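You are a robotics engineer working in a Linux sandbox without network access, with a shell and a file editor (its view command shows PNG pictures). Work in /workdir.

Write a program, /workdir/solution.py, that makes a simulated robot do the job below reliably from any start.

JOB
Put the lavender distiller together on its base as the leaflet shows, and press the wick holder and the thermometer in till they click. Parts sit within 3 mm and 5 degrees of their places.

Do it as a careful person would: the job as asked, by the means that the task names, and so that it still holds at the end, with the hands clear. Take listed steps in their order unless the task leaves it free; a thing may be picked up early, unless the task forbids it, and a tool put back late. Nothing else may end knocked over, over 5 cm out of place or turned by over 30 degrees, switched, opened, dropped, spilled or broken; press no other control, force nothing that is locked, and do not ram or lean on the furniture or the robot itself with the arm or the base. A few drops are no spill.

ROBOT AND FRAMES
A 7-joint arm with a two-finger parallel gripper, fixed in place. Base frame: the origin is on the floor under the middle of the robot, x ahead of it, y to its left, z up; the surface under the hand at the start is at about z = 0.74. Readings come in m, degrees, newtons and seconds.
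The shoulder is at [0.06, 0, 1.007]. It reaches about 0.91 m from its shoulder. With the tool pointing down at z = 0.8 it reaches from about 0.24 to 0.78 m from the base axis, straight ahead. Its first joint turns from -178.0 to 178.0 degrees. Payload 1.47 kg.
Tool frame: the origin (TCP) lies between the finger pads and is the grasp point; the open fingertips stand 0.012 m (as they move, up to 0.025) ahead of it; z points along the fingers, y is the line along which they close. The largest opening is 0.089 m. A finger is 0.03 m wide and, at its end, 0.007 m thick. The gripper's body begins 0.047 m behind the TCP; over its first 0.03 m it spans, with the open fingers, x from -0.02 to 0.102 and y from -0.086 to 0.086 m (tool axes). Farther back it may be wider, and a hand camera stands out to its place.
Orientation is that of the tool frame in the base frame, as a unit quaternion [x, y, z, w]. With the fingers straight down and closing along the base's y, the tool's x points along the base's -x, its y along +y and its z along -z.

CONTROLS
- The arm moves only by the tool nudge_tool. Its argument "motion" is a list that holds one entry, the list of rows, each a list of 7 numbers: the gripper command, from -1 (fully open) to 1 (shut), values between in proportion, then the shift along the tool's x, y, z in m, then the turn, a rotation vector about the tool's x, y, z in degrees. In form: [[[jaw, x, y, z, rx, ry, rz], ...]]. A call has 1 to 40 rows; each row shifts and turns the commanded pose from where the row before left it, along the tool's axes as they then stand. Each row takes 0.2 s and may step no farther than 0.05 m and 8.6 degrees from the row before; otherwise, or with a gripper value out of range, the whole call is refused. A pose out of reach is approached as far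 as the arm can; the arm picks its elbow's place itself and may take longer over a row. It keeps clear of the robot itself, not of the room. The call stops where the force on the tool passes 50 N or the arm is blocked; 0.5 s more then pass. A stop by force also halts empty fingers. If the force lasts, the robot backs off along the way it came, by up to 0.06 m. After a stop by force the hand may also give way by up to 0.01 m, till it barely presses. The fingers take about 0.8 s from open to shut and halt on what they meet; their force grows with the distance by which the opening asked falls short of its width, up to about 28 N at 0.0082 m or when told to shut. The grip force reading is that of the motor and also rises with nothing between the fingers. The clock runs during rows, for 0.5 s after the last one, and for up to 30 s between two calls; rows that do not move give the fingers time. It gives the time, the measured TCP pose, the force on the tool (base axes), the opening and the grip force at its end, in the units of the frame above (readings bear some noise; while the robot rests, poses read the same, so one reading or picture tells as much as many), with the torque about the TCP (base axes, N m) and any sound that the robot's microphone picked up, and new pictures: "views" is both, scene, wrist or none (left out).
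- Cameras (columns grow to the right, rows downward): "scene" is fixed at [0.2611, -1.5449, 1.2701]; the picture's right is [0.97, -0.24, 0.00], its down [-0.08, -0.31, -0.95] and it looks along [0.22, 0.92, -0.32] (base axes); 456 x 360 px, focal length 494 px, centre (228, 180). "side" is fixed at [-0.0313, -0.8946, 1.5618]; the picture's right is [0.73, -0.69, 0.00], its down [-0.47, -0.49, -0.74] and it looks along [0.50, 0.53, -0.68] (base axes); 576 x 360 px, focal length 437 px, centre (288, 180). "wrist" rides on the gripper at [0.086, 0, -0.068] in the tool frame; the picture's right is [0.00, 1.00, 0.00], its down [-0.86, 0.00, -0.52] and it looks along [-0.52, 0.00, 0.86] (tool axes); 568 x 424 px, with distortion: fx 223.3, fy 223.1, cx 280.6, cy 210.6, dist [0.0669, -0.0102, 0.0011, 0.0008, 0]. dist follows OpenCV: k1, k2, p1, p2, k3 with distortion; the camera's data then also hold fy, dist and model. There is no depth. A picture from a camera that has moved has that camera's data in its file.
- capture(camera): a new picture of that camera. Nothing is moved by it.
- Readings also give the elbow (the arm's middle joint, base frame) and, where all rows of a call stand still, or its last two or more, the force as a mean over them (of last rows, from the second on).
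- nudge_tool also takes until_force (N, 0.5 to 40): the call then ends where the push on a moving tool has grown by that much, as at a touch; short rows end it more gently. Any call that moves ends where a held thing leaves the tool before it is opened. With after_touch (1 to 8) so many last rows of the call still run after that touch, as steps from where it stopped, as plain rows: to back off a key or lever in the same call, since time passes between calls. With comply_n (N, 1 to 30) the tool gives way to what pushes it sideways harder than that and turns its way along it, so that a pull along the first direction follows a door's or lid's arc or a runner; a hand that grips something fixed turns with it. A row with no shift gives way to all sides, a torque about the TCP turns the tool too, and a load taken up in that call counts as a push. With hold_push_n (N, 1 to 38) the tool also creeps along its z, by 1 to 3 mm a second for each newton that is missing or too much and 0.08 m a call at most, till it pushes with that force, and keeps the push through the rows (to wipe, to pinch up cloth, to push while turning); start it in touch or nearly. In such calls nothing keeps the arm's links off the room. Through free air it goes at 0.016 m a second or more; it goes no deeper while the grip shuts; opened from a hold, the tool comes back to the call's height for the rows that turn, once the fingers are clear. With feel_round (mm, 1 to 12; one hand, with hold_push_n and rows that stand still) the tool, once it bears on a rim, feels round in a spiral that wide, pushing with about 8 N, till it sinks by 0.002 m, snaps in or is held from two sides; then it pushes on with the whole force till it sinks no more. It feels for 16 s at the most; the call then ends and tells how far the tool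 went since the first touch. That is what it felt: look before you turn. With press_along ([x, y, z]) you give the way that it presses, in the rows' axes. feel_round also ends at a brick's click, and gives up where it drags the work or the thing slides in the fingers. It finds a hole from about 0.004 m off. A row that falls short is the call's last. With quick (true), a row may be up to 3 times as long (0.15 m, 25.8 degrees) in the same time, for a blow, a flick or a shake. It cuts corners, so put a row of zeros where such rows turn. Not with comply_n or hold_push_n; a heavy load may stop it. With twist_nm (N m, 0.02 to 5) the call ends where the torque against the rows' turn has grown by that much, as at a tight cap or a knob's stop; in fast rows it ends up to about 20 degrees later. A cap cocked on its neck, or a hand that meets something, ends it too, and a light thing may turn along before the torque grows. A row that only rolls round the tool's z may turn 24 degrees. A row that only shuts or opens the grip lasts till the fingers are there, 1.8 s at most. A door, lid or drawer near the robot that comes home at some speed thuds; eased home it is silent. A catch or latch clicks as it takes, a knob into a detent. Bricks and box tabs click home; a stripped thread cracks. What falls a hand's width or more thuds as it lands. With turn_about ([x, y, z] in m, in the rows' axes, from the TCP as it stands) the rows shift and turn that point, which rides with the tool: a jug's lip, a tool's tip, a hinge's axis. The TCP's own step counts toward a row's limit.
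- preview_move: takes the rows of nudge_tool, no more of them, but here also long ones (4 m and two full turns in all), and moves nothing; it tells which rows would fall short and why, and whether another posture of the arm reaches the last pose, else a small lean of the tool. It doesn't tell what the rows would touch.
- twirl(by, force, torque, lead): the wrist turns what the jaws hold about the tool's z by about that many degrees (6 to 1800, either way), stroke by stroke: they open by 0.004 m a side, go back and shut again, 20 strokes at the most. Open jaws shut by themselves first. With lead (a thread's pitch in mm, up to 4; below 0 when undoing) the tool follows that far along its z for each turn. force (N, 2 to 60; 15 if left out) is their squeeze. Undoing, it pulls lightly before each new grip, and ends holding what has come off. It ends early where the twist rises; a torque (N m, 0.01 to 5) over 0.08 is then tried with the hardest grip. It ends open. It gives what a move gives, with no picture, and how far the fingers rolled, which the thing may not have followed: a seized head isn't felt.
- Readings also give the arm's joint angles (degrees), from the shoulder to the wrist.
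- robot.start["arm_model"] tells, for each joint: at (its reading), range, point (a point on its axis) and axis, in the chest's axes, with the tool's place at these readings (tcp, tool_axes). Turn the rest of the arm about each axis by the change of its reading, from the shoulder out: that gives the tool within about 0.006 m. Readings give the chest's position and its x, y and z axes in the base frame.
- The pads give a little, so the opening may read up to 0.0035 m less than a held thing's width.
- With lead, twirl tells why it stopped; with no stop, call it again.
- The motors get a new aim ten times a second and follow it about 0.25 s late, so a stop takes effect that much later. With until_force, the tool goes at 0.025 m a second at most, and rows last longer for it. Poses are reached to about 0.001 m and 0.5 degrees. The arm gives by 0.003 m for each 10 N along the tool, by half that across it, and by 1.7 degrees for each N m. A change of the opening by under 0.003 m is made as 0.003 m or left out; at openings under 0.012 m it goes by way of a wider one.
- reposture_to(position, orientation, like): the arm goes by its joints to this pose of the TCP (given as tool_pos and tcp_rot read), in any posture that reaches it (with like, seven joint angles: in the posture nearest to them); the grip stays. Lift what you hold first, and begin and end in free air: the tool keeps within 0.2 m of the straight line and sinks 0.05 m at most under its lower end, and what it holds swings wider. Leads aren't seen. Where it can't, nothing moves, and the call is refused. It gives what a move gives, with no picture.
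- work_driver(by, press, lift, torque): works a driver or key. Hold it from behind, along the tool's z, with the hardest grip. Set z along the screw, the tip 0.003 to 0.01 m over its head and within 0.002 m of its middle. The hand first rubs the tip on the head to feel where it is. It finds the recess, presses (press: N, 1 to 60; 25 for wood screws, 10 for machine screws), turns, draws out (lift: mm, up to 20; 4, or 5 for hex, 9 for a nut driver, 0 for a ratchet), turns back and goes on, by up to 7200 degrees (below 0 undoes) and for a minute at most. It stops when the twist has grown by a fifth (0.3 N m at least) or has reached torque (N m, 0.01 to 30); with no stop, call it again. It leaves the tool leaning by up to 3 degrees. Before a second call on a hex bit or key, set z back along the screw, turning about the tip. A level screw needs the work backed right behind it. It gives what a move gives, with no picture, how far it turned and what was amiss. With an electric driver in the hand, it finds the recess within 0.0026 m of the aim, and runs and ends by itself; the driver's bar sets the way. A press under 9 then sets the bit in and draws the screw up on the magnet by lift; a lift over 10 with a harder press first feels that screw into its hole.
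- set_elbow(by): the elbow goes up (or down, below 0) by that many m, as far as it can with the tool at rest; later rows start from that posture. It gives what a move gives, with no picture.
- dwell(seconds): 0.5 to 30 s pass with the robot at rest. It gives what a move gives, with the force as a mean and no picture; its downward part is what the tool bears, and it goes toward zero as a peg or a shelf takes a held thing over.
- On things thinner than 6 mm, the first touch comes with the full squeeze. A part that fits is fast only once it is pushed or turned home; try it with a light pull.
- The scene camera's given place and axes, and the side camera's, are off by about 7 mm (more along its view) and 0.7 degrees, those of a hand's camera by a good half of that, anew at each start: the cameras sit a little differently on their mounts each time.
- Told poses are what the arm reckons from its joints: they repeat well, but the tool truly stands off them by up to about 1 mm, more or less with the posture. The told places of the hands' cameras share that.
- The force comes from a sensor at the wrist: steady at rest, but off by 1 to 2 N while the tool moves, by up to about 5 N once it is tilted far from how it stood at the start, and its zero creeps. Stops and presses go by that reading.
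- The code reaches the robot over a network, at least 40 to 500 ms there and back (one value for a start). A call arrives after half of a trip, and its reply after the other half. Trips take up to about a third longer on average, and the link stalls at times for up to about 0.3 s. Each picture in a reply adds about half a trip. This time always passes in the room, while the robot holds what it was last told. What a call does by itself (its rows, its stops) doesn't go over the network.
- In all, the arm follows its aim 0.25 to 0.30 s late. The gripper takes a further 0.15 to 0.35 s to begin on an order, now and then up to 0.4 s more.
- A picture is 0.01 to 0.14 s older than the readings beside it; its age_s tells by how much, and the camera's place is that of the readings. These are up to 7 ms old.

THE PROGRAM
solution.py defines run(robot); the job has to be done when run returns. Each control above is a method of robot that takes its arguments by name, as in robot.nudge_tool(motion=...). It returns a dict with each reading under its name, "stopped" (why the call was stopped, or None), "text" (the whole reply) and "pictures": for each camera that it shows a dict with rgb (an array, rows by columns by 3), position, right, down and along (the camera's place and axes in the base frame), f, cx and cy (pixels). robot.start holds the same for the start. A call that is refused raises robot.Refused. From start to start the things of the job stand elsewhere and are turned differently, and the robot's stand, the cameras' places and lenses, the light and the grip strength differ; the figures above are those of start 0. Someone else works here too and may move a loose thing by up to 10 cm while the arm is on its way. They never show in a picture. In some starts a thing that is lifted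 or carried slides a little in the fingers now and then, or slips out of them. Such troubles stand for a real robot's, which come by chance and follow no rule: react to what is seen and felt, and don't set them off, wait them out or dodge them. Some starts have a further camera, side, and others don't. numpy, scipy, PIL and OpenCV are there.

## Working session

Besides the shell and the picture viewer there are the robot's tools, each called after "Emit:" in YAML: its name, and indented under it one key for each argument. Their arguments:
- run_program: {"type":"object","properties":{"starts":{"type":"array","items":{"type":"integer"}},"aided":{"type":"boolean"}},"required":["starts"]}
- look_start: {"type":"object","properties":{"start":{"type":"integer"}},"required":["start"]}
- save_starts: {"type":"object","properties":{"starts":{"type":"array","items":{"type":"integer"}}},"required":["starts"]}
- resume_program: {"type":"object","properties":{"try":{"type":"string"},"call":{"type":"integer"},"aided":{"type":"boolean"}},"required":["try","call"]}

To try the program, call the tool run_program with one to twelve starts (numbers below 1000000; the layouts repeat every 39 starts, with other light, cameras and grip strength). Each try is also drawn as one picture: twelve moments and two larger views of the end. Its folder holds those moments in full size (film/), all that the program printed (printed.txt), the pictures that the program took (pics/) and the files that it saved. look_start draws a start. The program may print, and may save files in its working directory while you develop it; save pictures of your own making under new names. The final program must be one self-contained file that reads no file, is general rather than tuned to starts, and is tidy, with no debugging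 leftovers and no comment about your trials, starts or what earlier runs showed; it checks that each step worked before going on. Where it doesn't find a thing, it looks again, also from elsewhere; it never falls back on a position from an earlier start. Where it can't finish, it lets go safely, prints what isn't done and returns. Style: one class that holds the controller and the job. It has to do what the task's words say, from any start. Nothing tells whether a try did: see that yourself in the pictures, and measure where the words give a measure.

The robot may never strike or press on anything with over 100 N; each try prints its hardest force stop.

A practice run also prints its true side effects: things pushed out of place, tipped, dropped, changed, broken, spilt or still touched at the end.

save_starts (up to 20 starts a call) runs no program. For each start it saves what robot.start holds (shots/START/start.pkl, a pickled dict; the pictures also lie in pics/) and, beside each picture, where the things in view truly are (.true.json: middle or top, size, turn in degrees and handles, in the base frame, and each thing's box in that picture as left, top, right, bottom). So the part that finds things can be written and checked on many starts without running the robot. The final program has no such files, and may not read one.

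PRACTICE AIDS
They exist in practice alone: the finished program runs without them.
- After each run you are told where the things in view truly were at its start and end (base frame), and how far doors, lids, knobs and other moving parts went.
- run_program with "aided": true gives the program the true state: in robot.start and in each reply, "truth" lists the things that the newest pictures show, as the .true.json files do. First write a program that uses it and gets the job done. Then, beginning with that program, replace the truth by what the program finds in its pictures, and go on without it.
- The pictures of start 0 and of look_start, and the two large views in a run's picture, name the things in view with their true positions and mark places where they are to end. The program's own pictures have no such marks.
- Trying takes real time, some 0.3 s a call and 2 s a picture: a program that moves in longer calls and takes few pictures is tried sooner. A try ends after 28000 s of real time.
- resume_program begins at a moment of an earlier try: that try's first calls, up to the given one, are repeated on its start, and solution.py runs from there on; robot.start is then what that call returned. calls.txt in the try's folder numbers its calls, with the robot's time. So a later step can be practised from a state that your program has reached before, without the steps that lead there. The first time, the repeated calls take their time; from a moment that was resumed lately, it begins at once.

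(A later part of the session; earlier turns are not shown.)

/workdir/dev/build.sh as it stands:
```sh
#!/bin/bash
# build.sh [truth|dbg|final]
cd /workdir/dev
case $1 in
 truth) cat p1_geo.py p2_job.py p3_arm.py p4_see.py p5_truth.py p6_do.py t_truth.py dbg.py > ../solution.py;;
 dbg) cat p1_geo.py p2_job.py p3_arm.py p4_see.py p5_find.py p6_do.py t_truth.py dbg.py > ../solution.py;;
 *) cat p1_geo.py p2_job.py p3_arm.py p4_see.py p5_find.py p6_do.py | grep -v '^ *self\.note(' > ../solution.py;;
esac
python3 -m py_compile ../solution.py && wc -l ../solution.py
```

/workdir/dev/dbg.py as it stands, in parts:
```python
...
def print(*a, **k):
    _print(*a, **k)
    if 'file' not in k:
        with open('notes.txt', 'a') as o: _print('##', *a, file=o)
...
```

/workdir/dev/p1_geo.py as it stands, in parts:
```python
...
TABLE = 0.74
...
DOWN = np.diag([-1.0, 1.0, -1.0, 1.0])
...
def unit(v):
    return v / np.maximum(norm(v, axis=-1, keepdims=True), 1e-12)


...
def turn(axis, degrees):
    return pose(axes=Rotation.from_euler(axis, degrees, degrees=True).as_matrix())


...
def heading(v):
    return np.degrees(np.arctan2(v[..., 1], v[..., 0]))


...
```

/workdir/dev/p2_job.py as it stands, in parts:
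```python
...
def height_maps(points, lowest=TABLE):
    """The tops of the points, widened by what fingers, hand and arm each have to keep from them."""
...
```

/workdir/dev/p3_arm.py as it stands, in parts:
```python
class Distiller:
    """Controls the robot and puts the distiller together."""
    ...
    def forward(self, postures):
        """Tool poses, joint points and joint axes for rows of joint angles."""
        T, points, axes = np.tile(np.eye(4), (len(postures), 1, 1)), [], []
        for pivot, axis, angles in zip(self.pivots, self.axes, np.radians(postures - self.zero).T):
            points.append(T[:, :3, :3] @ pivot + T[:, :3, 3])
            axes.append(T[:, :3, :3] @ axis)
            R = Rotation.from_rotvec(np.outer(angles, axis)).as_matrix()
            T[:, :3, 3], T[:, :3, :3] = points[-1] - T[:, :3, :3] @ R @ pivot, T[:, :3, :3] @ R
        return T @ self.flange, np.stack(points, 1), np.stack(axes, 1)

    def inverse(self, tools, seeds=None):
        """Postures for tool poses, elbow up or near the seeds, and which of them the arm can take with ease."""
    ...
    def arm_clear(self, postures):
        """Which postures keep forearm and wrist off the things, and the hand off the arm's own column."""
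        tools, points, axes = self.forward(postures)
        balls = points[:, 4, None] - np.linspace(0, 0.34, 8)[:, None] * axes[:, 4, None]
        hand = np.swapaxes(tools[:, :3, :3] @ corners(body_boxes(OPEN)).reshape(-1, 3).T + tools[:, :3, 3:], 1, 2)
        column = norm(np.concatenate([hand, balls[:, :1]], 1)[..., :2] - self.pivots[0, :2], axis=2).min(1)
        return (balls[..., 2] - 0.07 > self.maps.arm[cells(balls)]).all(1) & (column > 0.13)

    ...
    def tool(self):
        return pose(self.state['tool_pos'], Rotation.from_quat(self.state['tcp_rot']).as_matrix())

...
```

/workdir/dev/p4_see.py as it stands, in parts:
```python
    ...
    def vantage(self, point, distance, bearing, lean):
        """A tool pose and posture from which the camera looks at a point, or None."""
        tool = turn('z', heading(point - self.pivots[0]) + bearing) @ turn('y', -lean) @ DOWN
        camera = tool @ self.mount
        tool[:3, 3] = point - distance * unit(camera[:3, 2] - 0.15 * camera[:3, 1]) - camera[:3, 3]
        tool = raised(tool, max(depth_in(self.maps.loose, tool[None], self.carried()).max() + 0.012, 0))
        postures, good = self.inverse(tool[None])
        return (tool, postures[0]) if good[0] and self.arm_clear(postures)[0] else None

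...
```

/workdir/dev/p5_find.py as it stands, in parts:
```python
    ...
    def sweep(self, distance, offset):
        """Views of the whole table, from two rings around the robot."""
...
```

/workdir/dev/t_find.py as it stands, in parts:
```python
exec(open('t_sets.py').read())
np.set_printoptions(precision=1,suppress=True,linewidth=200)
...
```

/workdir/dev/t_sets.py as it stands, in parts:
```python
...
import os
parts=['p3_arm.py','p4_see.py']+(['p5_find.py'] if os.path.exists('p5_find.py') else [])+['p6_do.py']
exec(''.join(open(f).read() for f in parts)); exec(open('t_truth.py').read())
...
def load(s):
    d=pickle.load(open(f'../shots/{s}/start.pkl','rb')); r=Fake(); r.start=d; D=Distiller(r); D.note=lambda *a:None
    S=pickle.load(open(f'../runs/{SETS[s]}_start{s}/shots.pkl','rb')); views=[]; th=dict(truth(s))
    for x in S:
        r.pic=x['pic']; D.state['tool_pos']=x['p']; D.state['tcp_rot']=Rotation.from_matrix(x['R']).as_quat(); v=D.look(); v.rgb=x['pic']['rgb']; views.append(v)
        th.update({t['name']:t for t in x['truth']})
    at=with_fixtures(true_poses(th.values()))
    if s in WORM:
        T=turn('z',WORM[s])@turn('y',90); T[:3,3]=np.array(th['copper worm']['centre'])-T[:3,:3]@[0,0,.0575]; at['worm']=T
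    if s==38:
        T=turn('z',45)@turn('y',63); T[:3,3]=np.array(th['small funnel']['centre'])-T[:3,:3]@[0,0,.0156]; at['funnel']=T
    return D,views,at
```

Emit:
run_program:
  starts: [7,22,24]
  aided: true

```text
start 7: the program ran to its end; ended at 1 s after 1 calls; force stops 0; side effects: none; picture: runs/012_start7/film.png
truly, at the start (base frame, m): distiller base middle [0.563, 0.526, 0.776], turned 40.0 degrees; spirit burner middle [0.174, 0.432, 0.754], turned -135.0 degrees; oil flask middle [0.786, 0.173, 0.768], turned 126.0 degrees; small funnel middle [0.341, 0.424, 0.755], turned 144.0 degrees; cooler stand middle [0.659, 0.318, 0.791], turned 118.0 degrees; copper pot middle [0.266, 0.5, 0.782], turned -33.0 degrees; sieve plate middle [0.356, 0.232, 0.75], turned -123.0 degrees; copper column middle [0.158, 0.609, 0.776], turned 29.0 degrees; lavender basket middle [0.271, 0.346, 0.768], turned 124.0 degrees; onion helmet middle [0.321, 0.651, 0.775], turned -114.0 degrees; cooling bucket middle [0.618, 0.168, 0.779], turned -30.0 degrees; copper worm middle [0.45, 0.13, 0.797], turned -153.0 degrees; bucket lid middle [0.782, 0.031, 0.751], turned 112.0 degrees; swan neck middle [0.644, -0.014, 0.8], turned -45.0 degrees; wick holder middle [0.484, 0.347, 0.749], turned -162.0 degrees; thermometer middle [0.474, 0.205, 0.776], turned -45.0 degrees
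truly, at the end (base frame, m): distiller base middle [0.563, 0.526, 0.776], turned 40.0 degrees; spirit burner middle [0.174, 0.432, 0.754], turned -135.0 degrees; oil flask middle [0.786, 0.173, 0.768], turned 126.0 degrees; small funnel middle [0.341, 0.424, 0.755], turned 144.0 degrees; cooler stand middle [0.659, 0.318, 0.791], turned 118.0 degrees; copper pot middle [0.266, 0.5, 0.782], turned -33.0 degrees; sieve plate middle [0.356, 0.232, 0.75], turned -123.0 degrees; copper column middle [0.158, 0.609, 0.776], turned 29.0 degrees; lavender basket middle [0.271, 0.346, 0.768], turned 124.0 degrees; onion helmet middle [0.321, 0.651, 0.775], turned -114.0 degrees; cooling bucket middle [0.618, 0.168, 0.779], turned -30.0 degrees; copper worm middle [0.45, 0.13, 0.797], turned -153.0 degrees; bucket lid middle [0.782, 0.031, 0.751], turned 112.0 degrees; swan neck middle [0.644, -0.014, 0.8], turned -45.0 degrees; wick holder middle [0.484, 0.347, 0.749], turned -162.0 degrees; thermometer middle [0.474, 0.205, 0.776], turned -45.0 degrees
the base is nowhere to be seen
Not done: burner, flask, wick holder, funnel, pot, stand, sieve, bucket, column, worm, basket, lid, helmet, swan neck, thermometer
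calls 1 pics 0 real 1 cpu 1 sim 1.3 eye [0. 0. 0.] [0. 0. 0.]

start 22: the program ran to its end; ended at 1 s after 1 calls; force stops 0; side effects: none; picture: runs/012_start22/film.png
truly, at the start (base frame, m): distiller base middle [0.653, -0.122, 0.776], turned 2.0 degrees; spirit burner middle [0.325, -0.276, 0.754], turned 42.0 degrees; oil flask middle [0.381, -0.601, 0.768], turned -61.0 degrees; small funnel middle [0.388, 0.069, 0.755], turned -120.0 degrees; cooler stand middle [0.619, -0.309, 0.791], turned 113.0 degrees; copper pot middle [0.706, 0.053, 0.782], turned -70.0 degrees; sieve plate middle [0.338, 0.177, 0.75], turned -73.0 degrees; copper column middle [0.547, 0.248, 0.776], turned 91.0 degrees; lavender basket middle [0.527, 0.07, 0.768], turned -71.0 degrees; onion helmet middle [0.52, 0.371, 0.775], turned 125.0 degrees; cooling bucket middle [0.426, -0.266, 0.779], turned 17.0 degrees; copper worm middle [0.473, -0.063, 0.767], turned -82.0 degrees; bucket lid middle [0.505, -0.539, 0.751], turned 36.0 degrees; swan neck middle [0.345, -0.465, 0.8], turned -90.0 degrees; wick holder middle [0.332, 0.26, 0.749], turned -179.0 degrees; thermometer middle [0.38, -0.19, 0.776], turned -90.0 degrees
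truly, at the end (base frame, m): distiller base middle [0.653, -0.122, 0.776], turned 2.0 degrees; spirit burner middle [0.325, -0.276, 0.754], turned 42.0 degrees; oil flask middle [0.381, -0.601, 0.768], turned -61.0 degrees; small funnel middle [0.388, 0.069, 0.755], turned -120.0 degrees; cooler stand middle [0.619, -0.309, 0.791], turned 113.0 degrees; copper pot middle [0.706, 0.053, 0.782], turned -70.0 degrees; sieve plate middle [0.338, 0.177, 0.75], turned -73.0 degrees; copper column middle [0.547, 0.248, 0.776], turned 91.0 degrees; lavender basket middle [0.527, 0.07, 0.768], turned -71.0 degrees; onion helmet middle [0.52, 0.371, 0.775], turned 125.0 degrees; cooling bucket middle [0.426, -0.266, 0.779], turned 17.0 degrees; copper worm middle [0.473, -0.063, 0.767], turned -82.0 degrees; bucket lid middle [0.505, -0.539, 0.751], turned 36.0 degrees; swan neck middle [0.345, -0.465, 0.8], turned -90.0 degrees; wick holder middle [0.332, 0.26, 0.749], turned -179.0 degrees; thermometer middle [0.38, -0.19, 0.776], turned -90.0 degrees
the base is nowhere to be seen
Not done: burner, flask, wick holder, funnel, pot, stand, sieve, bucket, column, worm, basket, lid, helmet, swan neck, thermometer
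calls 1 pics 0 real 1 cpu 1 sim 1.3 eye [0. 0. 0.] [0. 0. 0.]

start 24: the program ran to its end; ended at 1 s after 1 calls; force stops 0; side effects: none; picture: runs/012_start24/film.png
truly, at the start (base frame, m): distiller base middle [0.501, 0.378, 0.776], turned -26.0 degrees; spirit burner middle [0.198, 0.316, 0.754], turned 144.0 degrees; oil flask middle [0.488, 0.118, 0.768], turned 0.0 degrees; small funnel middle [0.403, 0.107, 0.755], turned -63.0 degrees; cooler stand middle [0.72, 0.255, 0.791], turned -26.0 degrees; copper pot middle [0.446, 0.685, 0.782], turned 34.0 degrees; sieve plate middle [0.061, 0.59, 0.75], turned -88.0 degrees; copper column middle [0.173, 0.503, 0.776], turned -45.0 degrees; lavender basket middle [0.302, 0.518, 0.768], turned -165.0 degrees; onion helmet middle [0.208, 0.71, 0.775], turned -96.0 degrees; cooling bucket middle [0.631, 0.15, 0.779], turned 99.0 degrees; copper worm middle [0.228, 0.408, 0.797], turned 129.0 degrees; bucket lid middle [0.818, 0.144, 0.751], turned 36.0 degrees; swan neck middle [0.573, -0.014, 0.8], turned -45.0 degrees; wick holder middle [0.248, 0.346, 0.749], turned 69.0 degrees; thermometer middle [0.403, 0.205, 0.776], turned -45.0 degrees
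truly, at the end (base frame, m): distiller base middle [0.501, 0.378, 0.776], turned -26.0 degrees; spirit burner middle [0.198, 0.316, 0.754], turned 144.0 degrees; oil flask middle [0.488, 0.118, 0.768], turned 0.0 degrees; small funnel middle [0.403, 0.107, 0.755], turned -63.0 degrees; cooler stand middle [0.72, 0.255, 0.791], turned -26.0 degrees; copper pot middle [0.446, 0.685, 0.782], turned 34.0 degrees; sieve plate middle [0.061, 0.59, 0.75], turned -88.0 degrees; copper column middle [0.173, 0.503, 0.776], turned -45.0 degrees; lavender basket middle [0.302, 0.518, 0.768], turned -165.0 degrees; onion helmet middle [0.208, 0.71, 0.775], turned -96.0 degrees; cooling bucket middle [0.631, 0.15, 0.779], turned 99.0 degrees; copper worm middle [0.228, 0.408, 0.797], turned 129.0 degrees; bucket lid middle [0.818, 0.144, 0.751], turned 36.0 degrees; swan neck middle [0.573, -0.014, 0.8], turned -45.0 degrees; wick holder middle [0.248, 0.346, 0.749], turned 69.0 degrees; thermometer middle [0.403, 0.205, 0.776], turned -45.0 degrees
the base is nowhere to be seen
Not done: burner, flask, wick holder, funnel, pot, stand, sieve, bucket, column, worm, basket, lid, helmet, swan neck, thermometer
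calls 1 pics 0 real 1 cpu 1 sim 1.2 eye [0. 0. 0.] [0. 0. 0.]
```

```bash
cd /workdir/dev; export OMP_NUM_THREADS=1; cat > t_sweep.py <<'E'
exec(open('t_sets.py').read())
class Mock:
    Refused=KeyError
    def __init__(s,d): s.start=d; s.n=0; s.low=9
    def reposture_to(s,position,orientation,like):
        s.n+=1; s.low=min(s.low,position[2]); return {'tool_pos':position,'tcp_rot':orientation,'joint angles':like,'stopped':None}
    def nudge_tool(s,**k): s.n+=100; return {'stopped':None}
for s in [int(a) for a in sys.argv[1:]]:
    d=pickle.load(open(f'../shots/{s}/start.pkl','rb')); m=Mock(d); D=Distiller(m); D.look=lambda: D.tool[:3,3].round(2).tolist()
    q0=D.posture; t0=D.tool
    v=D.sweep(.48,0)
    print(s,'ground',D.ground.sum(),'z0 %.2f'%t0[2,3],len(v),m.n,'low %.2f'%m.low,D.arm_clear(q0[None]),[int(heading(np.array(p)-D.pivots[0])) for p in v], v[:1],v[-1:])
E
python3 t_sweep.py 7 22; python3 - <<'E'
exec(open('t_sets.py').read())
d=pickle.load(open(f'../shots/22/start.pkl','rb')); D=Distiller(SimpleNamespace(start=d))
for r,l in ((.42,12),(.7,35)):
    D.maps=height_maps(np.zeros((1,3)))
    T,q=D.vantage(np.array([.06+r,0,TABLE]),.48,0,l); print(T[:3,3],q.round())
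    tools,points,axes=D.forward(q[None]); print((points[:,4,None]-np.linspace(0,.34,8)[:,None]*axes[:,4,None]).round(2))
E
```

```text
7 ground 9172 z0 1.02 0 0 low 9.00 [ True] [] [] []
22 ground 9670 z0 1.06 0 0 low 9.00 [ True] [] [] []Traceback (most recent call last):
  File "<stdin>", line 5, in <module>
TypeError: cannot unpack non-iterable NoneType object
```

```bash
cd /workdir/dev; export OMP_NUM_THREADS=1; python3 - <<'E'
exec(open('t_sets.py').read())
np.set_printoptions(precision=3,suppress=True)
d=pickle.load(open(f'../shots/22/start.pkl','rb')); D=Distiller(SimpleNamespace(start=d))
print(D.mount)
for r,lean in ((.42,12),(.7,35)):
    D.maps=height_maps(np.zeros((1,3))); point=np.array([.06+r,0,TABLE])
    tool = turn('z', heading(point - D.pivots[0]) + 0) @ turn('y', -lean) @ DOWN
    camera = tool @ D.mount
    tool[:3, 3] = point - .48 * unit(camera[:3, 2] - 0.15 * camera[:3, 1]) - camera[:3, 3]
    print(tool, (tool@D.mount)[:3,3], D.inverse(tool[None]))
E
```

```text
[[ 0.001 -0.856 -0.517  0.087]
 [ 1.    -0.     0.002  0.   ]
 [-0.001 -0.517  0.856 -0.067]
 [ 0.     0.     0.     1.   ]]
[[-0.978 -0.     0.208  0.307]
 [-0.     1.     0.    -0.001]
 [-0.208  0.    -0.978  1.088]
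 [ 0.     0.     0.     1.   ]] [ 0.208 -0.001  1.135] (array([[ -0.298, -56.493,   0.   , 142.574,   0.072,  81.921, 179.668]]), array([False]))
[[-0.819 -0.     0.574  0.465]
 [-0.     1.     0.    -0.001]
 [-0.574  0.    -0.819  0.992]
 [ 0.     0.     0.     1.   ]] [ 0.355 -0.001  0.997] (array([[ -0.148, -35.465,   0.   , 159.106,   0.282,  21.361, 179.601]]), array([False]))
```

```bash
cd /workdir/dev; export OMP_NUM_THREADS=1; python3 - <<'E'
s=open('p4_see.py').read()
s=s.replace("""        tool = turn('z', heading(point - self.pivots[0]) + bearing) @ turn('y', -lean) @ DOWN
""","""        tool = turn('z', heading(point - self.pivots[0]) + bearing) @ turn('y', -lean) @ turn('z', 180) @ DOWN
""").replace('''"""A tool pose and posture from which the camera looks at a point, or None."""''','''"""A tool pose and posture from which the camera looks at a point, or None. At bearing 0 it is on the far side."""''')
open('p4_see.py','w').write(s)
E
python3 t_sweep.py $(seq 0 39) | cut -c1-190
```

```text
0 ground 9933 z0 1.07 10 11 low 1.10 [ True] [-59, -30, 0, 30, 59, 44, 15, -15, -45, -74] [[0.28, -0.38, 1.13]] [[0.21, -0.54, 1.1]]
1 ground 8911 z0 1.04 9 11 low 1.07 [ True] [0, 30, 59, 90, 104, 74, 45, 14, -15] [[0.5, -0.0, 1.13]] [[0.61, -0.15, 1.1]]
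2 ground 10614 z0 1.08 10 11 low 1.10 [ True] [-59, -30, 0, 30, 59, 74, 45, 15, -15, -44] [[0.28, -0.38, 1.13]] [[0.46, -0.4, 1.1]]
3 ground 9723 z0 0.99 9 111 low 1.08 [ True] [0, 30, 59, 89, 104, 74, 44, 14, -15] [[0.5, -0.0, 1.13]] [[0.6, -0.15, 1.1]]
4 ground 9100 z0 0.99 9 110 low 1.06 [ True] [0, 30, 59, 90, 105, 74, 44, 15, -15] [[0.5, 0.0, 1.13]] [[0.61, -0.15, 1.1]]
5 ground 9171 z0 1.07 9 10 low 1.10 [ True] [0, 30, 59, 90, 105, 74, 45, 15, -15] [[0.5, 0.0, 1.13]] [[0.6, -0.15, 1.1]]
6 ground 9886 z0 1.09 9 10 low 1.10 [ True] [0, 30, 59, 90, 105, 74, 44, 15, -15] [[0.5, 0.0, 1.13]] [[0.61, -0.15, 1.1]]
7 ground 9172 z0 1.02 9 10 low 1.07 [ True] [0, 30, 59, 90, 105, 74, 45, 15, -15] [[0.5, -0.0, 1.13]] [[0.6, -0.15, 1.1]]
8 ground 9240 z0 1.10 9 10 low 1.10 [ True] [0, 30, 59, 90, 104, 74, 44, 14, -15] [[0.5, -0.0, 1.13]] [[0.6, -0.15, 1.1]]
9 ground 9274 z0 1.09 9 10 low 1.10 [ True] [0, 30, 59, 90, 105, 74, 44, 15, -15] [[0.5, -0.0, 1.13]] [[0.61, -0.15, 1.1]]
10 ground 9355 z0 1.01 9 110 low 1.10 [ True] [-59, -30, 0, 30, 59, 45, 15, -15, -44] [[0.28, -0.38, 1.13]] [[0.46, -0.4, 1.1]]
11 ground 8994 z0 1.04 8 10 low 1.10 [ True] [0, 30, 59, 90, 74, 44, 15, -15] [[0.5, 0.0, 1.13]] [[0.61, -0.15, 1.1]]
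12 ground 9336 z0 1.07 9 11 low 1.09 [ True] [0, 30, 59, 90, 105, 74, 45, 15, -15] [[0.5, -0.0, 1.13]] [[0.61, -0.15, 1.1]]
13 ground 9955 z0 1.05 10 13 low 1.08 [ True] [-59, -30, 0, 30, 59, 45, 14, -15, -44, -74] [[0.28, -0.38, 1.13]] [[0.21, -0.55, 1.1]]
14 ground 9027 z0 1.03 10 11 low 1.08 [ True] [-59, -30, 0, 30, 59, 45, 15, -15, -45, -74] [[0.28, -0.38, 1.13]] [[0.21, -0.55, 1.1]]
15 ground 11372 z0 1.03 11 14 low 1.09 [ True] [-59, -30, 0, 30, 59, 74, 44, 15, -15, -44, -74] [[0.28, -0.38, 1.13]] [[0.21, -0.54, 1.1]]
16 ground 9131 z0 1.04 9 10 low 1.08 [ True] [-59, -30, 0, 30, 59, 44, 15, -15, -44] [[0.28, -0.38, 1.13]] [[0.46, -0.4, 1.1]]
17 ground 8813 z0 1.06 8 10 low 1.08 [ True] [0, 30, 59, 89, 74, 44, 15, -15] [[0.5, -0.0, 1.13]] [[0.61, -0.15, 1.11]]
18 ground 9229 z0 1.03 9 10 low 1.08 [ True] [0, 30, 59, 90, 105, 74, 44, 15, -15] [[0.5, -0.0, 1.13]] [[0.61, -0.15, 1.1]]
19 ground 9443 z0 1.01 9 110 low 1.07 [ True] [0, 30, 59, 90, 105, 74, 44, 15, -15] [[0.5, 0.0, 1.13]] [[0.61, -0.15, 1.1]]
20 ground 9844 z0 1.09 10 12 low 1.10 [ True] [-59, -30, 0, 30, 59, 44, 15, -15, -45, -74] [[0.28, -0.38, 1.13]] [[0.21, -0.54, 1.1]]
21 ground 9612 z0 1.07 9 11 low 1.10 [ True] [0, 30, 59, 90, 105, 74, 45, 15, -15] [[0.5, -0.0, 1.13]] [[0.61, -0.15, 1.1]]
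22 ground 9670 z0 1.06 10 12 low 1.10 [ True] [-59, -30, 0, 30, 59, 45, 15, -14, -44, -74] [[0.28, -0.38, 1.13]] [[0.21, -0.54, 1.1]]
23 ground 9948 z0 1.09 10 13 low 1.10 [ True] [-59, -30, 0, 30, 59, 45, 15, -15, -44, -74] [[0.28, -0.38, 1.13]] [[0.21, -0.55, 1.1]]
24 ground 8895 z0 1.02 9 10 low 1.07 [ True] [0, 30, 59, 89, 105, 74, 44, 15, -15] [[0.5, 0.0, 1.13]] [[0.61, -0.15, 1.1]]
25 ground 9756 z0 0.99 10 112 low 1.03 [ True] [-59, -30, 0, 30, 59, 45, 15, -15, -44, -74] [[0.28, -0.38, 1.13]] [[0.21, -0.55, 1.1]]
26 ground 9089 z0 1.10 8 9 low 1.10 [ True] [0, 30, 59, 89, 74, 44, 15, -15] [[0.5, -0.0, 1.13]] [[0.6, -0.15, 1.1]]
27 ground 8436 z0 1.06 9 10 low 1.09 [ True] [0, 30, 59, 90, 105, 75, 45, 15, -14] [[0.5, 0.0, 1.13]] [[0.61, -0.14, 1.1]]
28 ground 9893 z0 0.99 10 111 low 1.06 [ True] [-59, -30, 0, 30, 59, 45, 15, -15, -45, -74] [[0.28, -0.38, 1.13]] [[0.21, -0.54, 1.1]]
29 ground 10107 z0 1.01 9 111 low 1.10 [ True] [0, 30, 59, 90, 105, 74, 44, 15, -15] [[0.5, 0.0, 1.13]] [[0.6, -0.15, 1.1]]
30 ground 10242 z0 1.07 10 12 low 1.09 [ True] [-59, -30, 0, 30, 59, 44, 15, -15, -45, -74] [[0.28, -0.38, 1.13]] [[0.21, -0.54, 1.1]]
31 ground 10084 z0 1.04 10 13 low 1.10 [ True] [-59, -30, 0, 30, 59, 44, 15, -15, -44, -74] [[0.28, -0.38, 1.13]] [[0.21, -0.55, 1.1]]
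32 ground 11054 z0 0.99 10 111 low 1.10 [ True] [-59, -30, 0, 30, 59, 44, 15, -15, -44, -74] [[0.28, -0.38, 1.13]] [[0.21, -0.55, 1.1]]
33 ground 9480 z0 1.01 10 111 low 1.07 [ True] [-59, -30, 0, 30, 59, 45, 15, -15, -44, -74] [[0.28, -0.38, 1.13]] [[0.21, -0.55, 1.1]]
34 ground 10715 z0 1.04 10 11 low 1.08 [ True] [-59, -30, 0, 30, 59, 45, 15, -15, -44, -74] [[0.28, -0.38, 1.13]] [[0.21, -0.55, 1.1]]
35 ground 9298 z0 1.01 8 109 low 1.07 [ True] [0, 30, 59, 90, 74, 44, 15, -15] [[0.5, 0.0, 1.13]] [[0.6, -0.15, 1.1]]
36 ground 9872 z0 1.05 9 10 low 1.09 [ True] [0, 30, 59, 89, 104, 74, 44, 14, -15] [[0.5, -0.0, 1.13]] [[0.6, -0.15, 1.1]]
37 ground 9157 z0 1.07 9 10 low 1.10 [ True] [0, 30, 59, 90, 105, 74, 45, 15, -15] [[0.5, -0.0, 1.13]] [[0.61, -0.15, 1.1]]
38 ground 9364 z0 1.01 9 111 low 1.09 [ True] [0, 30, 59, 89, 105, 74, 44, 15, -15] [[0.5, -0.0, 1.13]] [[0.6, -0.15, 1.1]]
39 ground 9713 z0 1.09 10 13 low 1.10 [ True] [-59, -30, 0, 30, 59, 44, 15, -15, -45, -74] [[0.28, -0.38, 1.13]] [[0.21, -0.55, 1.1]]
```

```bash
cd /workdir/dev; ./build.sh dbg
```

```text
1539 ../solution.py
```

Emit:
run_program:
  starts: [7,22]
  aided: true

```text
start 7: the program ran to its end; ended at 614 s after 324 calls; force stops 0; side effects: none; picture: runs/013_start7/film.png
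truly, at the start (base frame, m): distiller base middle [0.563, 0.526, 0.776], turned 40.0 degrees; spirit burner middle [0.174, 0.432, 0.754], turned -135.0 degrees; oil flask middle [0.786, 0.173, 0.768], turned 126.0 degrees; small funnel middle [0.341, 0.424, 0.755], turned 144.0 degrees; cooler stand middle [0.659, 0.318, 0.791], turned 118.0 degrees; copper pot middle [0.266, 0.5, 0.782], turned -33.0 degrees; sieve plate middle [0.356, 0.232, 0.75], turned -123.0 degrees; copper column middle [0.158, 0.609, 0.776], turned 29.0 degrees; lavender basket middle [0.271, 0.346, 0.768], turned 124.0 degrees; onion helmet middle [0.321, 0.651, 0.775], turned -114.0 degrees; cooling bucket middle [0.618, 0.168, 0.779], turned -30.0 degrees; copper worm middle [0.45, 0.13, 0.797], turned -153.0 degrees; bucket lid middle [0.782, 0.031, 0.751], turned 112.0 degrees; swan neck middle [0.644, -0.014, 0.8], turned -45.0 degrees; wick holder middle [0.484, 0.347, 0.749], turned -162.0 degrees; thermometer middle [0.474, 0.205, 0.776], turned -45.0 degrees
truly, at the end (base frame, m): distiller base middle [0.563, 0.526, 0.776], turned 40.0 degrees; spirit burner middle [0.506, 0.478, 0.77], turned -169.0 degrees; oil flask middle [0.621, 0.575, 0.784], turned 154.0 degrees; small funnel middle [0.341, 0.424, 0.755], turned 144.0 degrees; cooler stand middle [0.659, 0.318, 0.791], turned 118.0 degrees; copper pot middle [0.266, 0.5, 0.782], turned -33.0 degrees; sieve plate middle [0.356, 0.232, 0.75], turned -123.0 degrees; copper column middle [0.158, 0.613, 0.776], turned 29.0 degrees; lavender basket middle [0.271, 0.346, 0.768], turned 124.0 degrees; onion helmet middle [0.321, 0.651, 0.775], turned -114.0 degrees; cooling bucket middle [0.618, 0.168, 0.779], turned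 -30.0 degrees; copper worm middle [0.45, 0.13, 0.797], turned -153.0 degrees; bucket lid middle [0.782, 0.031, 0.751], turned 112.0 degrees; swan neck middle [0.644, -0.014, 0.8], turned -45.0 degrees; wick holder middle [0.114, 0.52, 0.749], turned 59.0 degrees; thermometer middle [0.474, 0.205, 0.776], turned -45.0 degrees
wick holder: the wick holder stands otherwise than it seemed
the wick holder could not be mounted
Not done: wick holder, funnel, pot, stand, sieve, bucket, column, worm, basket, lid, helmet, swan neck, thermometer
calls 324 pics 108 real 773 cpu 74 sim 614.2 eye [-2.4  0.1  0.7] [-0.  -0.2  0.6]

start 22: the program ran to its end; ended at 1596 s after 835 calls; force stops 2, the hardest at 50 N; side effects: none; picture: runs/013_start22/film.png
truly, at the start (base frame, m): distiller base middle [0.653, -0.122, 0.776], turned 2.0 degrees; spirit burner middle [0.325, -0.276, 0.754], turned 42.0 degrees; oil flask middle [0.381, -0.601, 0.768], turned -61.0 degrees; small funnel middle [0.388, 0.069, 0.755], turned -120.0 degrees; cooler stand middle [0.619, -0.309, 0.791], turned 113.0 degrees; copper pot middle [0.706, 0.053, 0.782], turned -70.0 degrees; sieve plate middle [0.338, 0.177, 0.75], turned -73.0 degrees; copper column middle [0.547, 0.248, 0.776], turned 91.0 degrees; lavender basket middle [0.527, 0.07, 0.768], turned -71.0 degrees; onion helmet middle [0.52, 0.371, 0.775], turned 125.0 degrees; cooling bucket middle [0.426, -0.266, 0.779], turned 17.0 degrees; copper worm middle [0.473, -0.063, 0.767], turned -82.0 degrees; bucket lid middle [0.505, -0.539, 0.751], turned 36.0 degrees; swan neck middle [0.345, -0.465, 0.8], turned -90.0 degrees; wick holder middle [0.332, 0.26, 0.749], turned -179.0 degrees; thermometer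 middle [0.38, -0.19, 0.776], turned -90.0 degrees
truly, at the end (base frame, m): distiller base middle [0.658, -0.123, 0.776], turned 2.0 degrees; spirit burner middle [0.582, -0.125, 0.77], turned 39.0 degrees; oil flask middle [0.733, -0.12, 0.784], turned -15.0 degrees; small funnel middle [0.388, 0.069, 0.755], turned -120.0 degrees; cooler stand middle [0.619, -0.309, 0.791], turned 113.0 degrees; copper pot middle [0.706, 0.053, 0.782], turned -70.0 degrees; sieve plate middle [0.338, 0.177, 0.75], turned -73.0 degrees; copper column middle [0.547, 0.248, 0.776], turned 91.0 degrees; lavender basket middle [0.527, 0.07, 0.768], turned -71.0 degrees; onion helmet middle [0.52, 0.371, 0.775], turned 125.0 degrees; cooling bucket middle [0.426, -0.266, 0.779], turned 17.0 degrees; copper worm middle [0.381, 0.358, 0.766], turned 1.0 degrees; bucket lid middle [0.505, -0.539, 0.751], turned 36.0 degrees; swan neck middle [0.345, -0.465, 0.8], turned -90.0 degrees; wick holder middle [0.348, 0.417, 0.749], turned -29.0 degrees; thermometer middle [0.38, -0.19, 0.776], turned -90.0 degrees
wick holder: the wick holder stands otherwise than it seemed
wick holder: the wick holder does not go in
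wick holder: the wick holder does not go in
wick holder: the wick holder does not go in
wick holder: the wick holder does not go in
wick holder: the wick holder does not go in
wick holder: the wick holder slipped out of the fingers
the wick holder could not be mounted
Not done: wick holder, funnel, pot, stand, sieve, bucket, column, worm, basket, lid, helmet, swan neck, thermometer
calls 835 pics 150 real 1787 cpu 92 sim 1595.6 eye [2.9 0.7 8. ] [-0.3 -0.1 -0. ]
```

```bash
cd /workdir/runs; cut -c1-170 013_start7/notes.txt | head -120
```

```text
19 found base 202722 e 2.9 q 0.74 vs truth [-0.6 -0.8 -0.3] ang 0
19 found leaflet 143055 e 2.4 q 0.32
19 found rack 35383 e 2.8 q 0.52
19 found cradle 28324 e 2.4 q 0.51
19 found pot 61499 e 3.1 q 0.81 vs truth [-0.6  0.  -0.6] ang 0
19 found bucket 58330 e 2.9 q 0.67 vs truth [ 0.3 -0.1 -0.5] ang 0
19 found lid 27935 e 3.4 q 0.88 vs truth [ 0.3 -0.1 -0.1] ang 0
19 found column 27184 e 2.7 q 0.71 vs truth [-1.1 -0.  -0.4] ang 0
19 found stand 28689 e 2.7 q 0.92 vs truth [-0.3  0.  -0.5] ang 0
19 found worm 9787 e 3.0 q 0.72 vs truth [ 0.2 -0.7 -0.2] ang 0
19 found basket 9119 e 2.7 q 0.69 vs truth [-0.2  0.2 -0.2] ang 0
19 found swan neck 8574 e 2.4 q 0.78 vs truth [ 0.1 -0.4 -0.4] ang 0
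19 found burner 6687 e 3.4 q 0.82 vs truth [-0.7 -0.  -0.2] ang 0
19 found helmet 20481 e 3.2 q 0.81 vs truth [-0.9  0.8 -0.7] ang 0
19 found sieve 5733 e 2.4 q 0.80 vs truth [0.4 0.4 0. ] ang 0
19 found flask 3755 e 2.4 q 0.83 vs truth [-0.2 -0.1 -0.1] ang 0
19 found funnel 3815 e 2.5 q 0.81 vs truth [-0.7  0.6  0. ] ang 0
19 found thermometer 1781 e 2.7 q 0.87 vs truth [-0.4  0.  -0.1] ang 0
19 found wick holder 829 e 1.4 q 0.61 vs truth [-1.7  0.6 -0.2] ang 4
32 refine base moved [-0.1 -0.1  0. ] [-0.1  0.1 -0. ] q 0.78 e 0.4 vs truth [-1.2 -0.3 -0.3]
32 refine leaflet moved [-1.6 -4.   0.3] [-0.5 -0.3  0.5] q 0.54 e 2.6
32 refine rack moved [-0.3 -1.1 -0.2] [-0.2  0.1 -0.3] q 0.73 e 0.9
32 refine cradle moved [-2.9  1.7 -0.2] [0.1 0.  2.2] q 0.78 e 0.4
32 refine pot moved [-0.4 -0.5 -0.2] [-0.1  0.  -0. ] q 0.79 e 2.8 vs truth [-0.9 -0.4 -0.9]
32 refine bucket moved [-0.6 -0.4  0. ] [-0.1 -0.1 -0. ] q 0.71 e 2.1 vs truth [-0.3 -0.3 -0.5]
32 refine lid moved [-0.7 -0.1  0. ] [-0.  0.  0.] q 0.87 e 2.0 vs truth [-0.4 -0.1 -0.1]
32 refine column moved [-0.4 -0.4 -0.4] [-0.  0. -0.] q 0.70 e 2.4 vs truth [-1.5 -0.4 -0.8]
32 refine stand moved [-0.7 -0.3  0.1] [-0.2  0.  -0. ] q 0.92 e 2.7 vs truth [-1.  -0.2 -0.4]
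32 refine worm moved [-0.5 -0.   0. ] [-0.1  0.  -4.7] q 0.72 e 0.0 vs truth [-0.3 -0.6 -0.2]
32 refine basket moved [-0.4 -0.4  0. ] [-0.  0.  0.] q 0.69 e 2.1 vs truth [-0.7 -0.2 -0.1]
32 refine swan neck moved [-1.5  0.8 -0.3] [ 0.1  0.1 -0.3] q 0.80 e 1.5 vs truth [-1.3  0.3 -0.7]
32 refine burner moved [-0.4 -0.4 -0. ] [-0.  0.  0.] q 0.82 e 2.9 vs truth [-1.1 -0.5 -0.2]
32 refine helmet moved [-0.1 -0.7 -0.1] [-0.  -0.1  0. ] q 0.70 e 3.0 vs truth [-1.1  0.1 -0.8]
32 refine sieve moved [-0.6 -0.1  0.1] [-0. -0. -0.] q 0.80 e 2.0 vs truth [-0.2  0.3  0.1]
32 refine flask moved [-0.6 -0.1 -0. ] [ 0. -0.  0.] q 0.83 e 0.0 vs truth [-0.8 -0.1 -0.1]
32 refine funnel moved [-0.1 -0.1 -0.4] [-0.  0.  0.] q 0.79 e 2.4 vs truth [-0.8  0.4 -0.4]
32 refine thermometer moved [-0.8  0.1 -0. ] [0. 0. 0.] q 0.87 e 1.9 vs truth [-1.2  0.1 -0.1]
32 refine wick holder moved [ 0.1 -1.8 -0.3] [ 0.1 -0.2  3.1] q 0.69 e 1.3 vs truth [-1.7 -0.6 -0.5]
32 plan burner True cost 1.6 lean 0 [ 75.  -1.   0. 127.   0.  54.   0.]
37 refine burner moved [ 0.1 -0.  -0.1] [-0. -0.  0.] q 0.82 e 3.1 vs truth [-1.  -0.5 -0.3]
39 refine burner moved [ 0.1 -0.1  0. ] [-0.2  0.   0. ] q 0.78 e 3.1 vs truth [-0.9 -0.6 -0.3]
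41 width burner 17.3 of 18.0
43 load burner moved [-0.  -0.3  0. ] q 0.69 alt [ 0.5 -0.6 -0.8] [ 0.2 -1.1 -0. ] q 0.80  vs truth [-1.   0.1 -0.1] tilt 1.0/0.0
46 load burner moved [ 0.1  0.1 -0.2] q 0.77 alt [-0.2  0.2 -0.6] [-0.1 -1.4  0. ] q 0.79  vs truth [-1.1 -0.8  0.4] tilt 0.4/1.0
46 refine base moved [-0.1 -0.1 -0.1] [-0.2  0.2  0. ] q 0.80 e 0.3 vs truth [-1.2 -0.3 -0.4]
48 sink burner [ 0.8  0.5 -0.3] [0.4, 0.3, 0.5] [0.01, 0.04, 0.0]
53 refine burner moved [-0.2 -0.  -0. ] [ 0.1 -0.1  0. ] q 0.83 e 2.5 vs truth [-0.7 -0.4  0.1]
53 placed burner free [0.8 0.6 0. ] tilt 0.6 q 0.83 true [-73.3  -0.1  15.9] tilt 0.0 seen [-74.1  -0.   16. ]
53 plan flask True cost 1.3 lean 24 [13. 37.  0. 78.  1. 40. -2.]
56 refine flask moved [-0.2 -0.3  0. ] [-0.  0.  0.] q 0.77 e 2.8 vs truth [-1.  -0.4 -0.1]
58 refine flask moved [ 0.  -0.2  0. ] [-0.   0.1 -0. ] q 0.85 e 2.8 vs truth [-0.9 -0.5 -0.1]
60 width flask 16.8 of 18.0
62 load flask moved [-0.2  0.2 -0.1] q 0.77 alt [-6.8 -0.   4. ] [ 0.  -7.3  0. ] q 0.98 SLID vs truth [-1.  -0.1 -0.9] tilt 0.4/0.0
65 load flask moved [ 0.4 -0.   0.2] q 0.54 alt [ 1.8 -1.6  3.8] [1.  1.8 0.2] q 0.90 SLID vs truth [-4.   2.1  5.3] tilt 0.0/7.0
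65 refine base moved [ 0.  -0.2  0.1] [-0.  -0.   0.1] q 0.72 e 0.2 vs truth [-1.1 -0.4 -0.2]
67 sink flask [ 0.5  0.1 -5. ] [1.5, -0.7, -2.2] [0.18, 0.1, 0.1]
72 refine flask moved [ 0.   0.2 -0. ] [-0.  0.  0.] q 0.97 e 1.7 vs truth [-1.6 -0.3 -0.7]
72 placed flask free [-0.1  1.7  0.1] tilt 1.0 q 0.94 true [77.2 -0.8 16.7] tilt 0.0 seen [75.6  0.  16. ]
80 identify wick holder 0.84 tilt 89 off 1; 0.63 tilt 64 off 152; 0.62 tilt 64 off 153;
80 refine wick holder moved [-0.   0.  -0.2] [ 0. -0.  0.] q 0.64 e 1.6 vs truth [-1.8 -0.1 -0.8]
80 plan wick holder False cost 1.3 lean 0 [ 39.  18.   0. 105.  -0.  57.  23.]
83 identify wick holder 0.73 tilt 90 off 0; 0.65 tilt 64 off 154; 0.63 tilt 64 off 154;
83 refine wick holder moved [ 0.1 -0.2 -0. ] [-0.   0.   0.4] q 0.58 e 1.2 vs truth [-1.7 -0.5 -0.9]
85 identify wick holder 0.75 tilt 90 off 0; 0.53 tilt 63 off 26; 0.52 tilt 65 off 154;
85 refine wick holder moved [-0.1  0.  -0. ] [-0.   0.1 -0.1] q 0.63 e 0.9 vs truth [-2.1 -0.5 -1. ]
87 width wick holder 18.0 of 18.0
89 load wick holder moved [-0.1  0.1  0. ] q 0.67 alt [-0.5  0.1  0.9] [-0.   1.7  0. ] q 0.70  vs truth [-2.3  0.   1. ] tilt 90.1/90.0
92 load wick holder moved [ 0.3 -0.1  0.3] q 0.51 alt [-0.5 -0.3  2.4] [ 0.   2.9 -0. ] q 0.66 SLID vs truth [-1.1 -0.4  1.1] tilt 90.2/90.0
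94 sink wick holder [ 0.1  0.5 -2.5] [0.4, -1.2, 2.4] [0.02, 0.08, 0.0]
99 refine wick holder moved [-1.4  1.9 -0.1] [-0.3 -0.5 -0.6] q 0.52 e 1.2 vs truth [-0.9 -0.5 -0.2]
99 plan wick holder False cost 2.4 lean 66 [106.  56.   0.  61. -44. 114. 137.]
105 identify wick holder 0.72 tilt 137 off 112; 0.71 tilt 90 off 89; 0.68 tilt 90 off 89;
105 refine wick holder moved [-0.1  0.1 -0. ] [ 0.2  0.1 -0.2] q 0.60 e 1.1 vs truth [-0.5  1.6  1.3]
## wick holder: the wick holder stands otherwise than it seemed
105 plan column False cost 0.7 lean 0 [81. 30.  0. 80.  0. 70.  6.]
110 refine column moved [0.4 0.3 0.2] [ 0.2 -0.1 -0. ] q 0.70 e 2.2 vs truth [-1.1 -0.2 -0.6]
112 refine column moved [0.1 0.2 0.5] [-0.  -0.1 -0. ] q 0.70 e 2.3 vs truth [-1.1 -0.  -0.1]
114 width column 56.0 of 56.0
116 load column moved [-0.1 -0.6 -0.4] q 0.65 alt [-0.1 -0.8 -0.8] [ 0.4 -0.1  0. ] q 0.67  vs truth [-0.9 -0.6  0.3] tilt 0.2/0.0
118 load column moved [-0.1 -0.3  0.1] q 0.64 alt [-0.1 -0.4  0.2] [ 0.1 -0.   0. ] q 0.65  vs truth [-0.4 -0.  -0.1] tilt 0.3/0.0
120 sink column [-0.1 -0.1  0.4] [0.6, 0.1, 0.7] [0.04, 0.07, -0.01]
125 refine column moved [-0.2  0.2  0.1] [0.2 0.1 0. ] q 0.71 e 2.2 vs truth [-1.2 -0.7  0.1]
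125 plan column False cost 0.7 lean 0 [81. 31.  0. 79.  0. 70.  6.]
128 refine column moved [-0.1  0.3  0.1] [ 0. -0. -0.] q 0.72 e 1.9 vs truth [-1.3 -0.4  0.2]
130 refine column moved [ 0.1 -0.1  0.1] [-0.1 -0.1 -0. ] q 0.68 e 2.3 vs truth [-1.3 -0.4  0.3]
132 width column 56.0 of 56.0
134 load column moved [-0.2 -0.3  0. ] q 0.65 alt [-0.3 -0.4  0.1] [ 0.1 -0.1  0. ] q 0.66  vs truth [-0.6 -0.4  0.3] tilt 0.3/0.0
136 load column moved [-0.2 -0.1  0.1] q 0.69 alt [-0.3 -0.2  0.2] [-0.1 -0.   0. ] q 0.69  vs truth [-0.3 -0.7 -0. ] tilt 0.2/0.0
138 sink column [0.2 0.1 0.1] [0.6, 0.1, 0.8] [0.04, 0.09, 0.0]
143 refine column moved [-0.6  0.   0. ] [ 0.  -0.1  0. ] q 0.70 e 2.3 vs truth [-1.3 -0.5  0. ]
143 plan column False cost 0.7 lean 0 [81. 31.  0. 79. -0. 70.  6.]
146 refine column moved [-0.3  0.2  0.1] [0.  0.1 0. ] q 0.71 e 2.0 vs truth [-1.5 -0.3  0.1]
148 refine column moved [-0.  -0.2 -0. ] [-0.1 -0.  -0. ] q 0.68 e 2.3 vs truth [-1.5 -0.5  0.1]
150 width column 56.0 of 56.0
152 load column moved [ 0.2 -0.3  0.1] q 0.65 alt [ 0.2 -0.4  0.1] [0.2 0.1 0. ] q 0.66  vs truth [-0.1 -0.6 -0.7] tilt 0.2/0.0
154 load column moved [-0.1 -0.2 -0. ] q 0.66 alt [-0.1 -0.2 -0. ] [0. 0. 0.] q 0.67  vs truth [ 0.  -0.6 -0.4] tilt 0.3/0.0
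156 sink column [-0.2  0.9  0.2] [0.5, -0.2, 1.0] [0.0, 0.1, 0.0]
161 refine column moved [ 0.  -0.4  0. ] [ 0.1 -0.1 -0. ] q 0.70 e 2.2 vs truth [-1.  -0.2  0. ]
161 plan column False cost 0.7 lean 0 [81. 31.  0. 79. -0. 70.  6.]
164 refine column moved [-0.2  0.3  0.2] [0.1 0.1 0. ] q 0.67 e 1.9 vs truth [-1.1 -0.   0.2]
166 refine column moved [ 0.1 -0.2 -0.1] [-0. -0. -0.] q 0.68 e 2.2 vs truth [-1.1 -0.2  0.1]
168 width column 56.0 of 56.0
170 load column moved [ 0.1 -0.3 -0.3] q 0.67 alt [ 0.3 -0.4 -0.4] [ 0.2 -0.1  0. ] q 0.67  vs truth [-1.  -0.1  0.6] tilt 0.1/0.0
172 load column moved [-0.1 -0.2  0. ] q 0.67 alt [-0.1 -0.3  0.1] [-0.  0.  0.] q 0.68  vs truth [ 0.2 -0.5  0.1] tilt 0.2/0.0
174 sink column [-0.1  0.4  0.3] [0.6, -0.2, 0.5] [0.01, 0.07, 0.0]
179 refine column moved [ 0.  -0.3  0.1] [ 0.1  0.  -0. ] q 0.70 e 2.3 vs truth [-1.  -0.5  0.1]
179 plan column False cost 0.7 lean 0 [81. 31.  0. 79.  0. 70.  6.]
182 refine column moved [-0.4  0.3  0.1] [0.1 0.1 0. ] q 0.70 e 2.0 vs truth [-1.4 -0.2  0.2]
184 refine column moved [ 0.  -0.1  0.1] [-0.1 -0.   0. ] q 0.69 e 2.2 vs truth [-1.4 -0.2  0.3]
186 width column 56.0 of 56.0
188 load column moved [ 0.1 -0.2 -0. ] q 0.66 alt [ 0.1 -0.3  0. ] [0.1 0.  0. ] q 0.67  vs truth [-0.6 -0.8  0. ] tilt 0.3/0.0
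190 load column moved [ 0.1 -0.3  0.4] q 0.66 alt [ 0.1 -0.4  0.8] [0. 0. 0.] q 0.68  vs truth [-0.3 -0.7 -0.3] tilt 0.4/0.0
192 sink column [-0.3  0.2  0.4] [0.6, 0.1, 0.6] [0.05, 0.1, 0.01]
197 refine column moved [-0.1 -0.4  0. ] [ 0.1 -0.1  0. ] q 0.70 e 2.2 vs truth [-1.2 -0.5  0. ]
197 plan column False cost 0.7 lean 0 [81. 31.  0. 79. -0. 70.  6.]
200 refine column moved [-0.1 -0.2  0.1] [0.  0.1 0. ] q 0.70 e 2.1 vs truth [-1.3 -0.8  0.1]
202 refine column moved [0.  0.1 0. ] [-0. -0. -0.] q 0.69 e 2.2 vs truth [-1.3 -0.6  0.1]
204 width column 56.0 of 56.0
206 load column moved [ 0.1 -0.4  0.1] q 0.65 alt [ 0.2 -0.5  0.1] [ 0.2 -0.2  0. ] q 0.66  vs truth [-0.6 -1.  -0.3] tilt 0.3/0.0
208 load column moved [ 0.2 -0.3 -0.1] q 0.66 alt [ 0.3 -0.4 -0.2] [0. 0. 0.] q 0.67  vs truth [-1.  -0.7 -0.2] tilt 0.3/0.0
```

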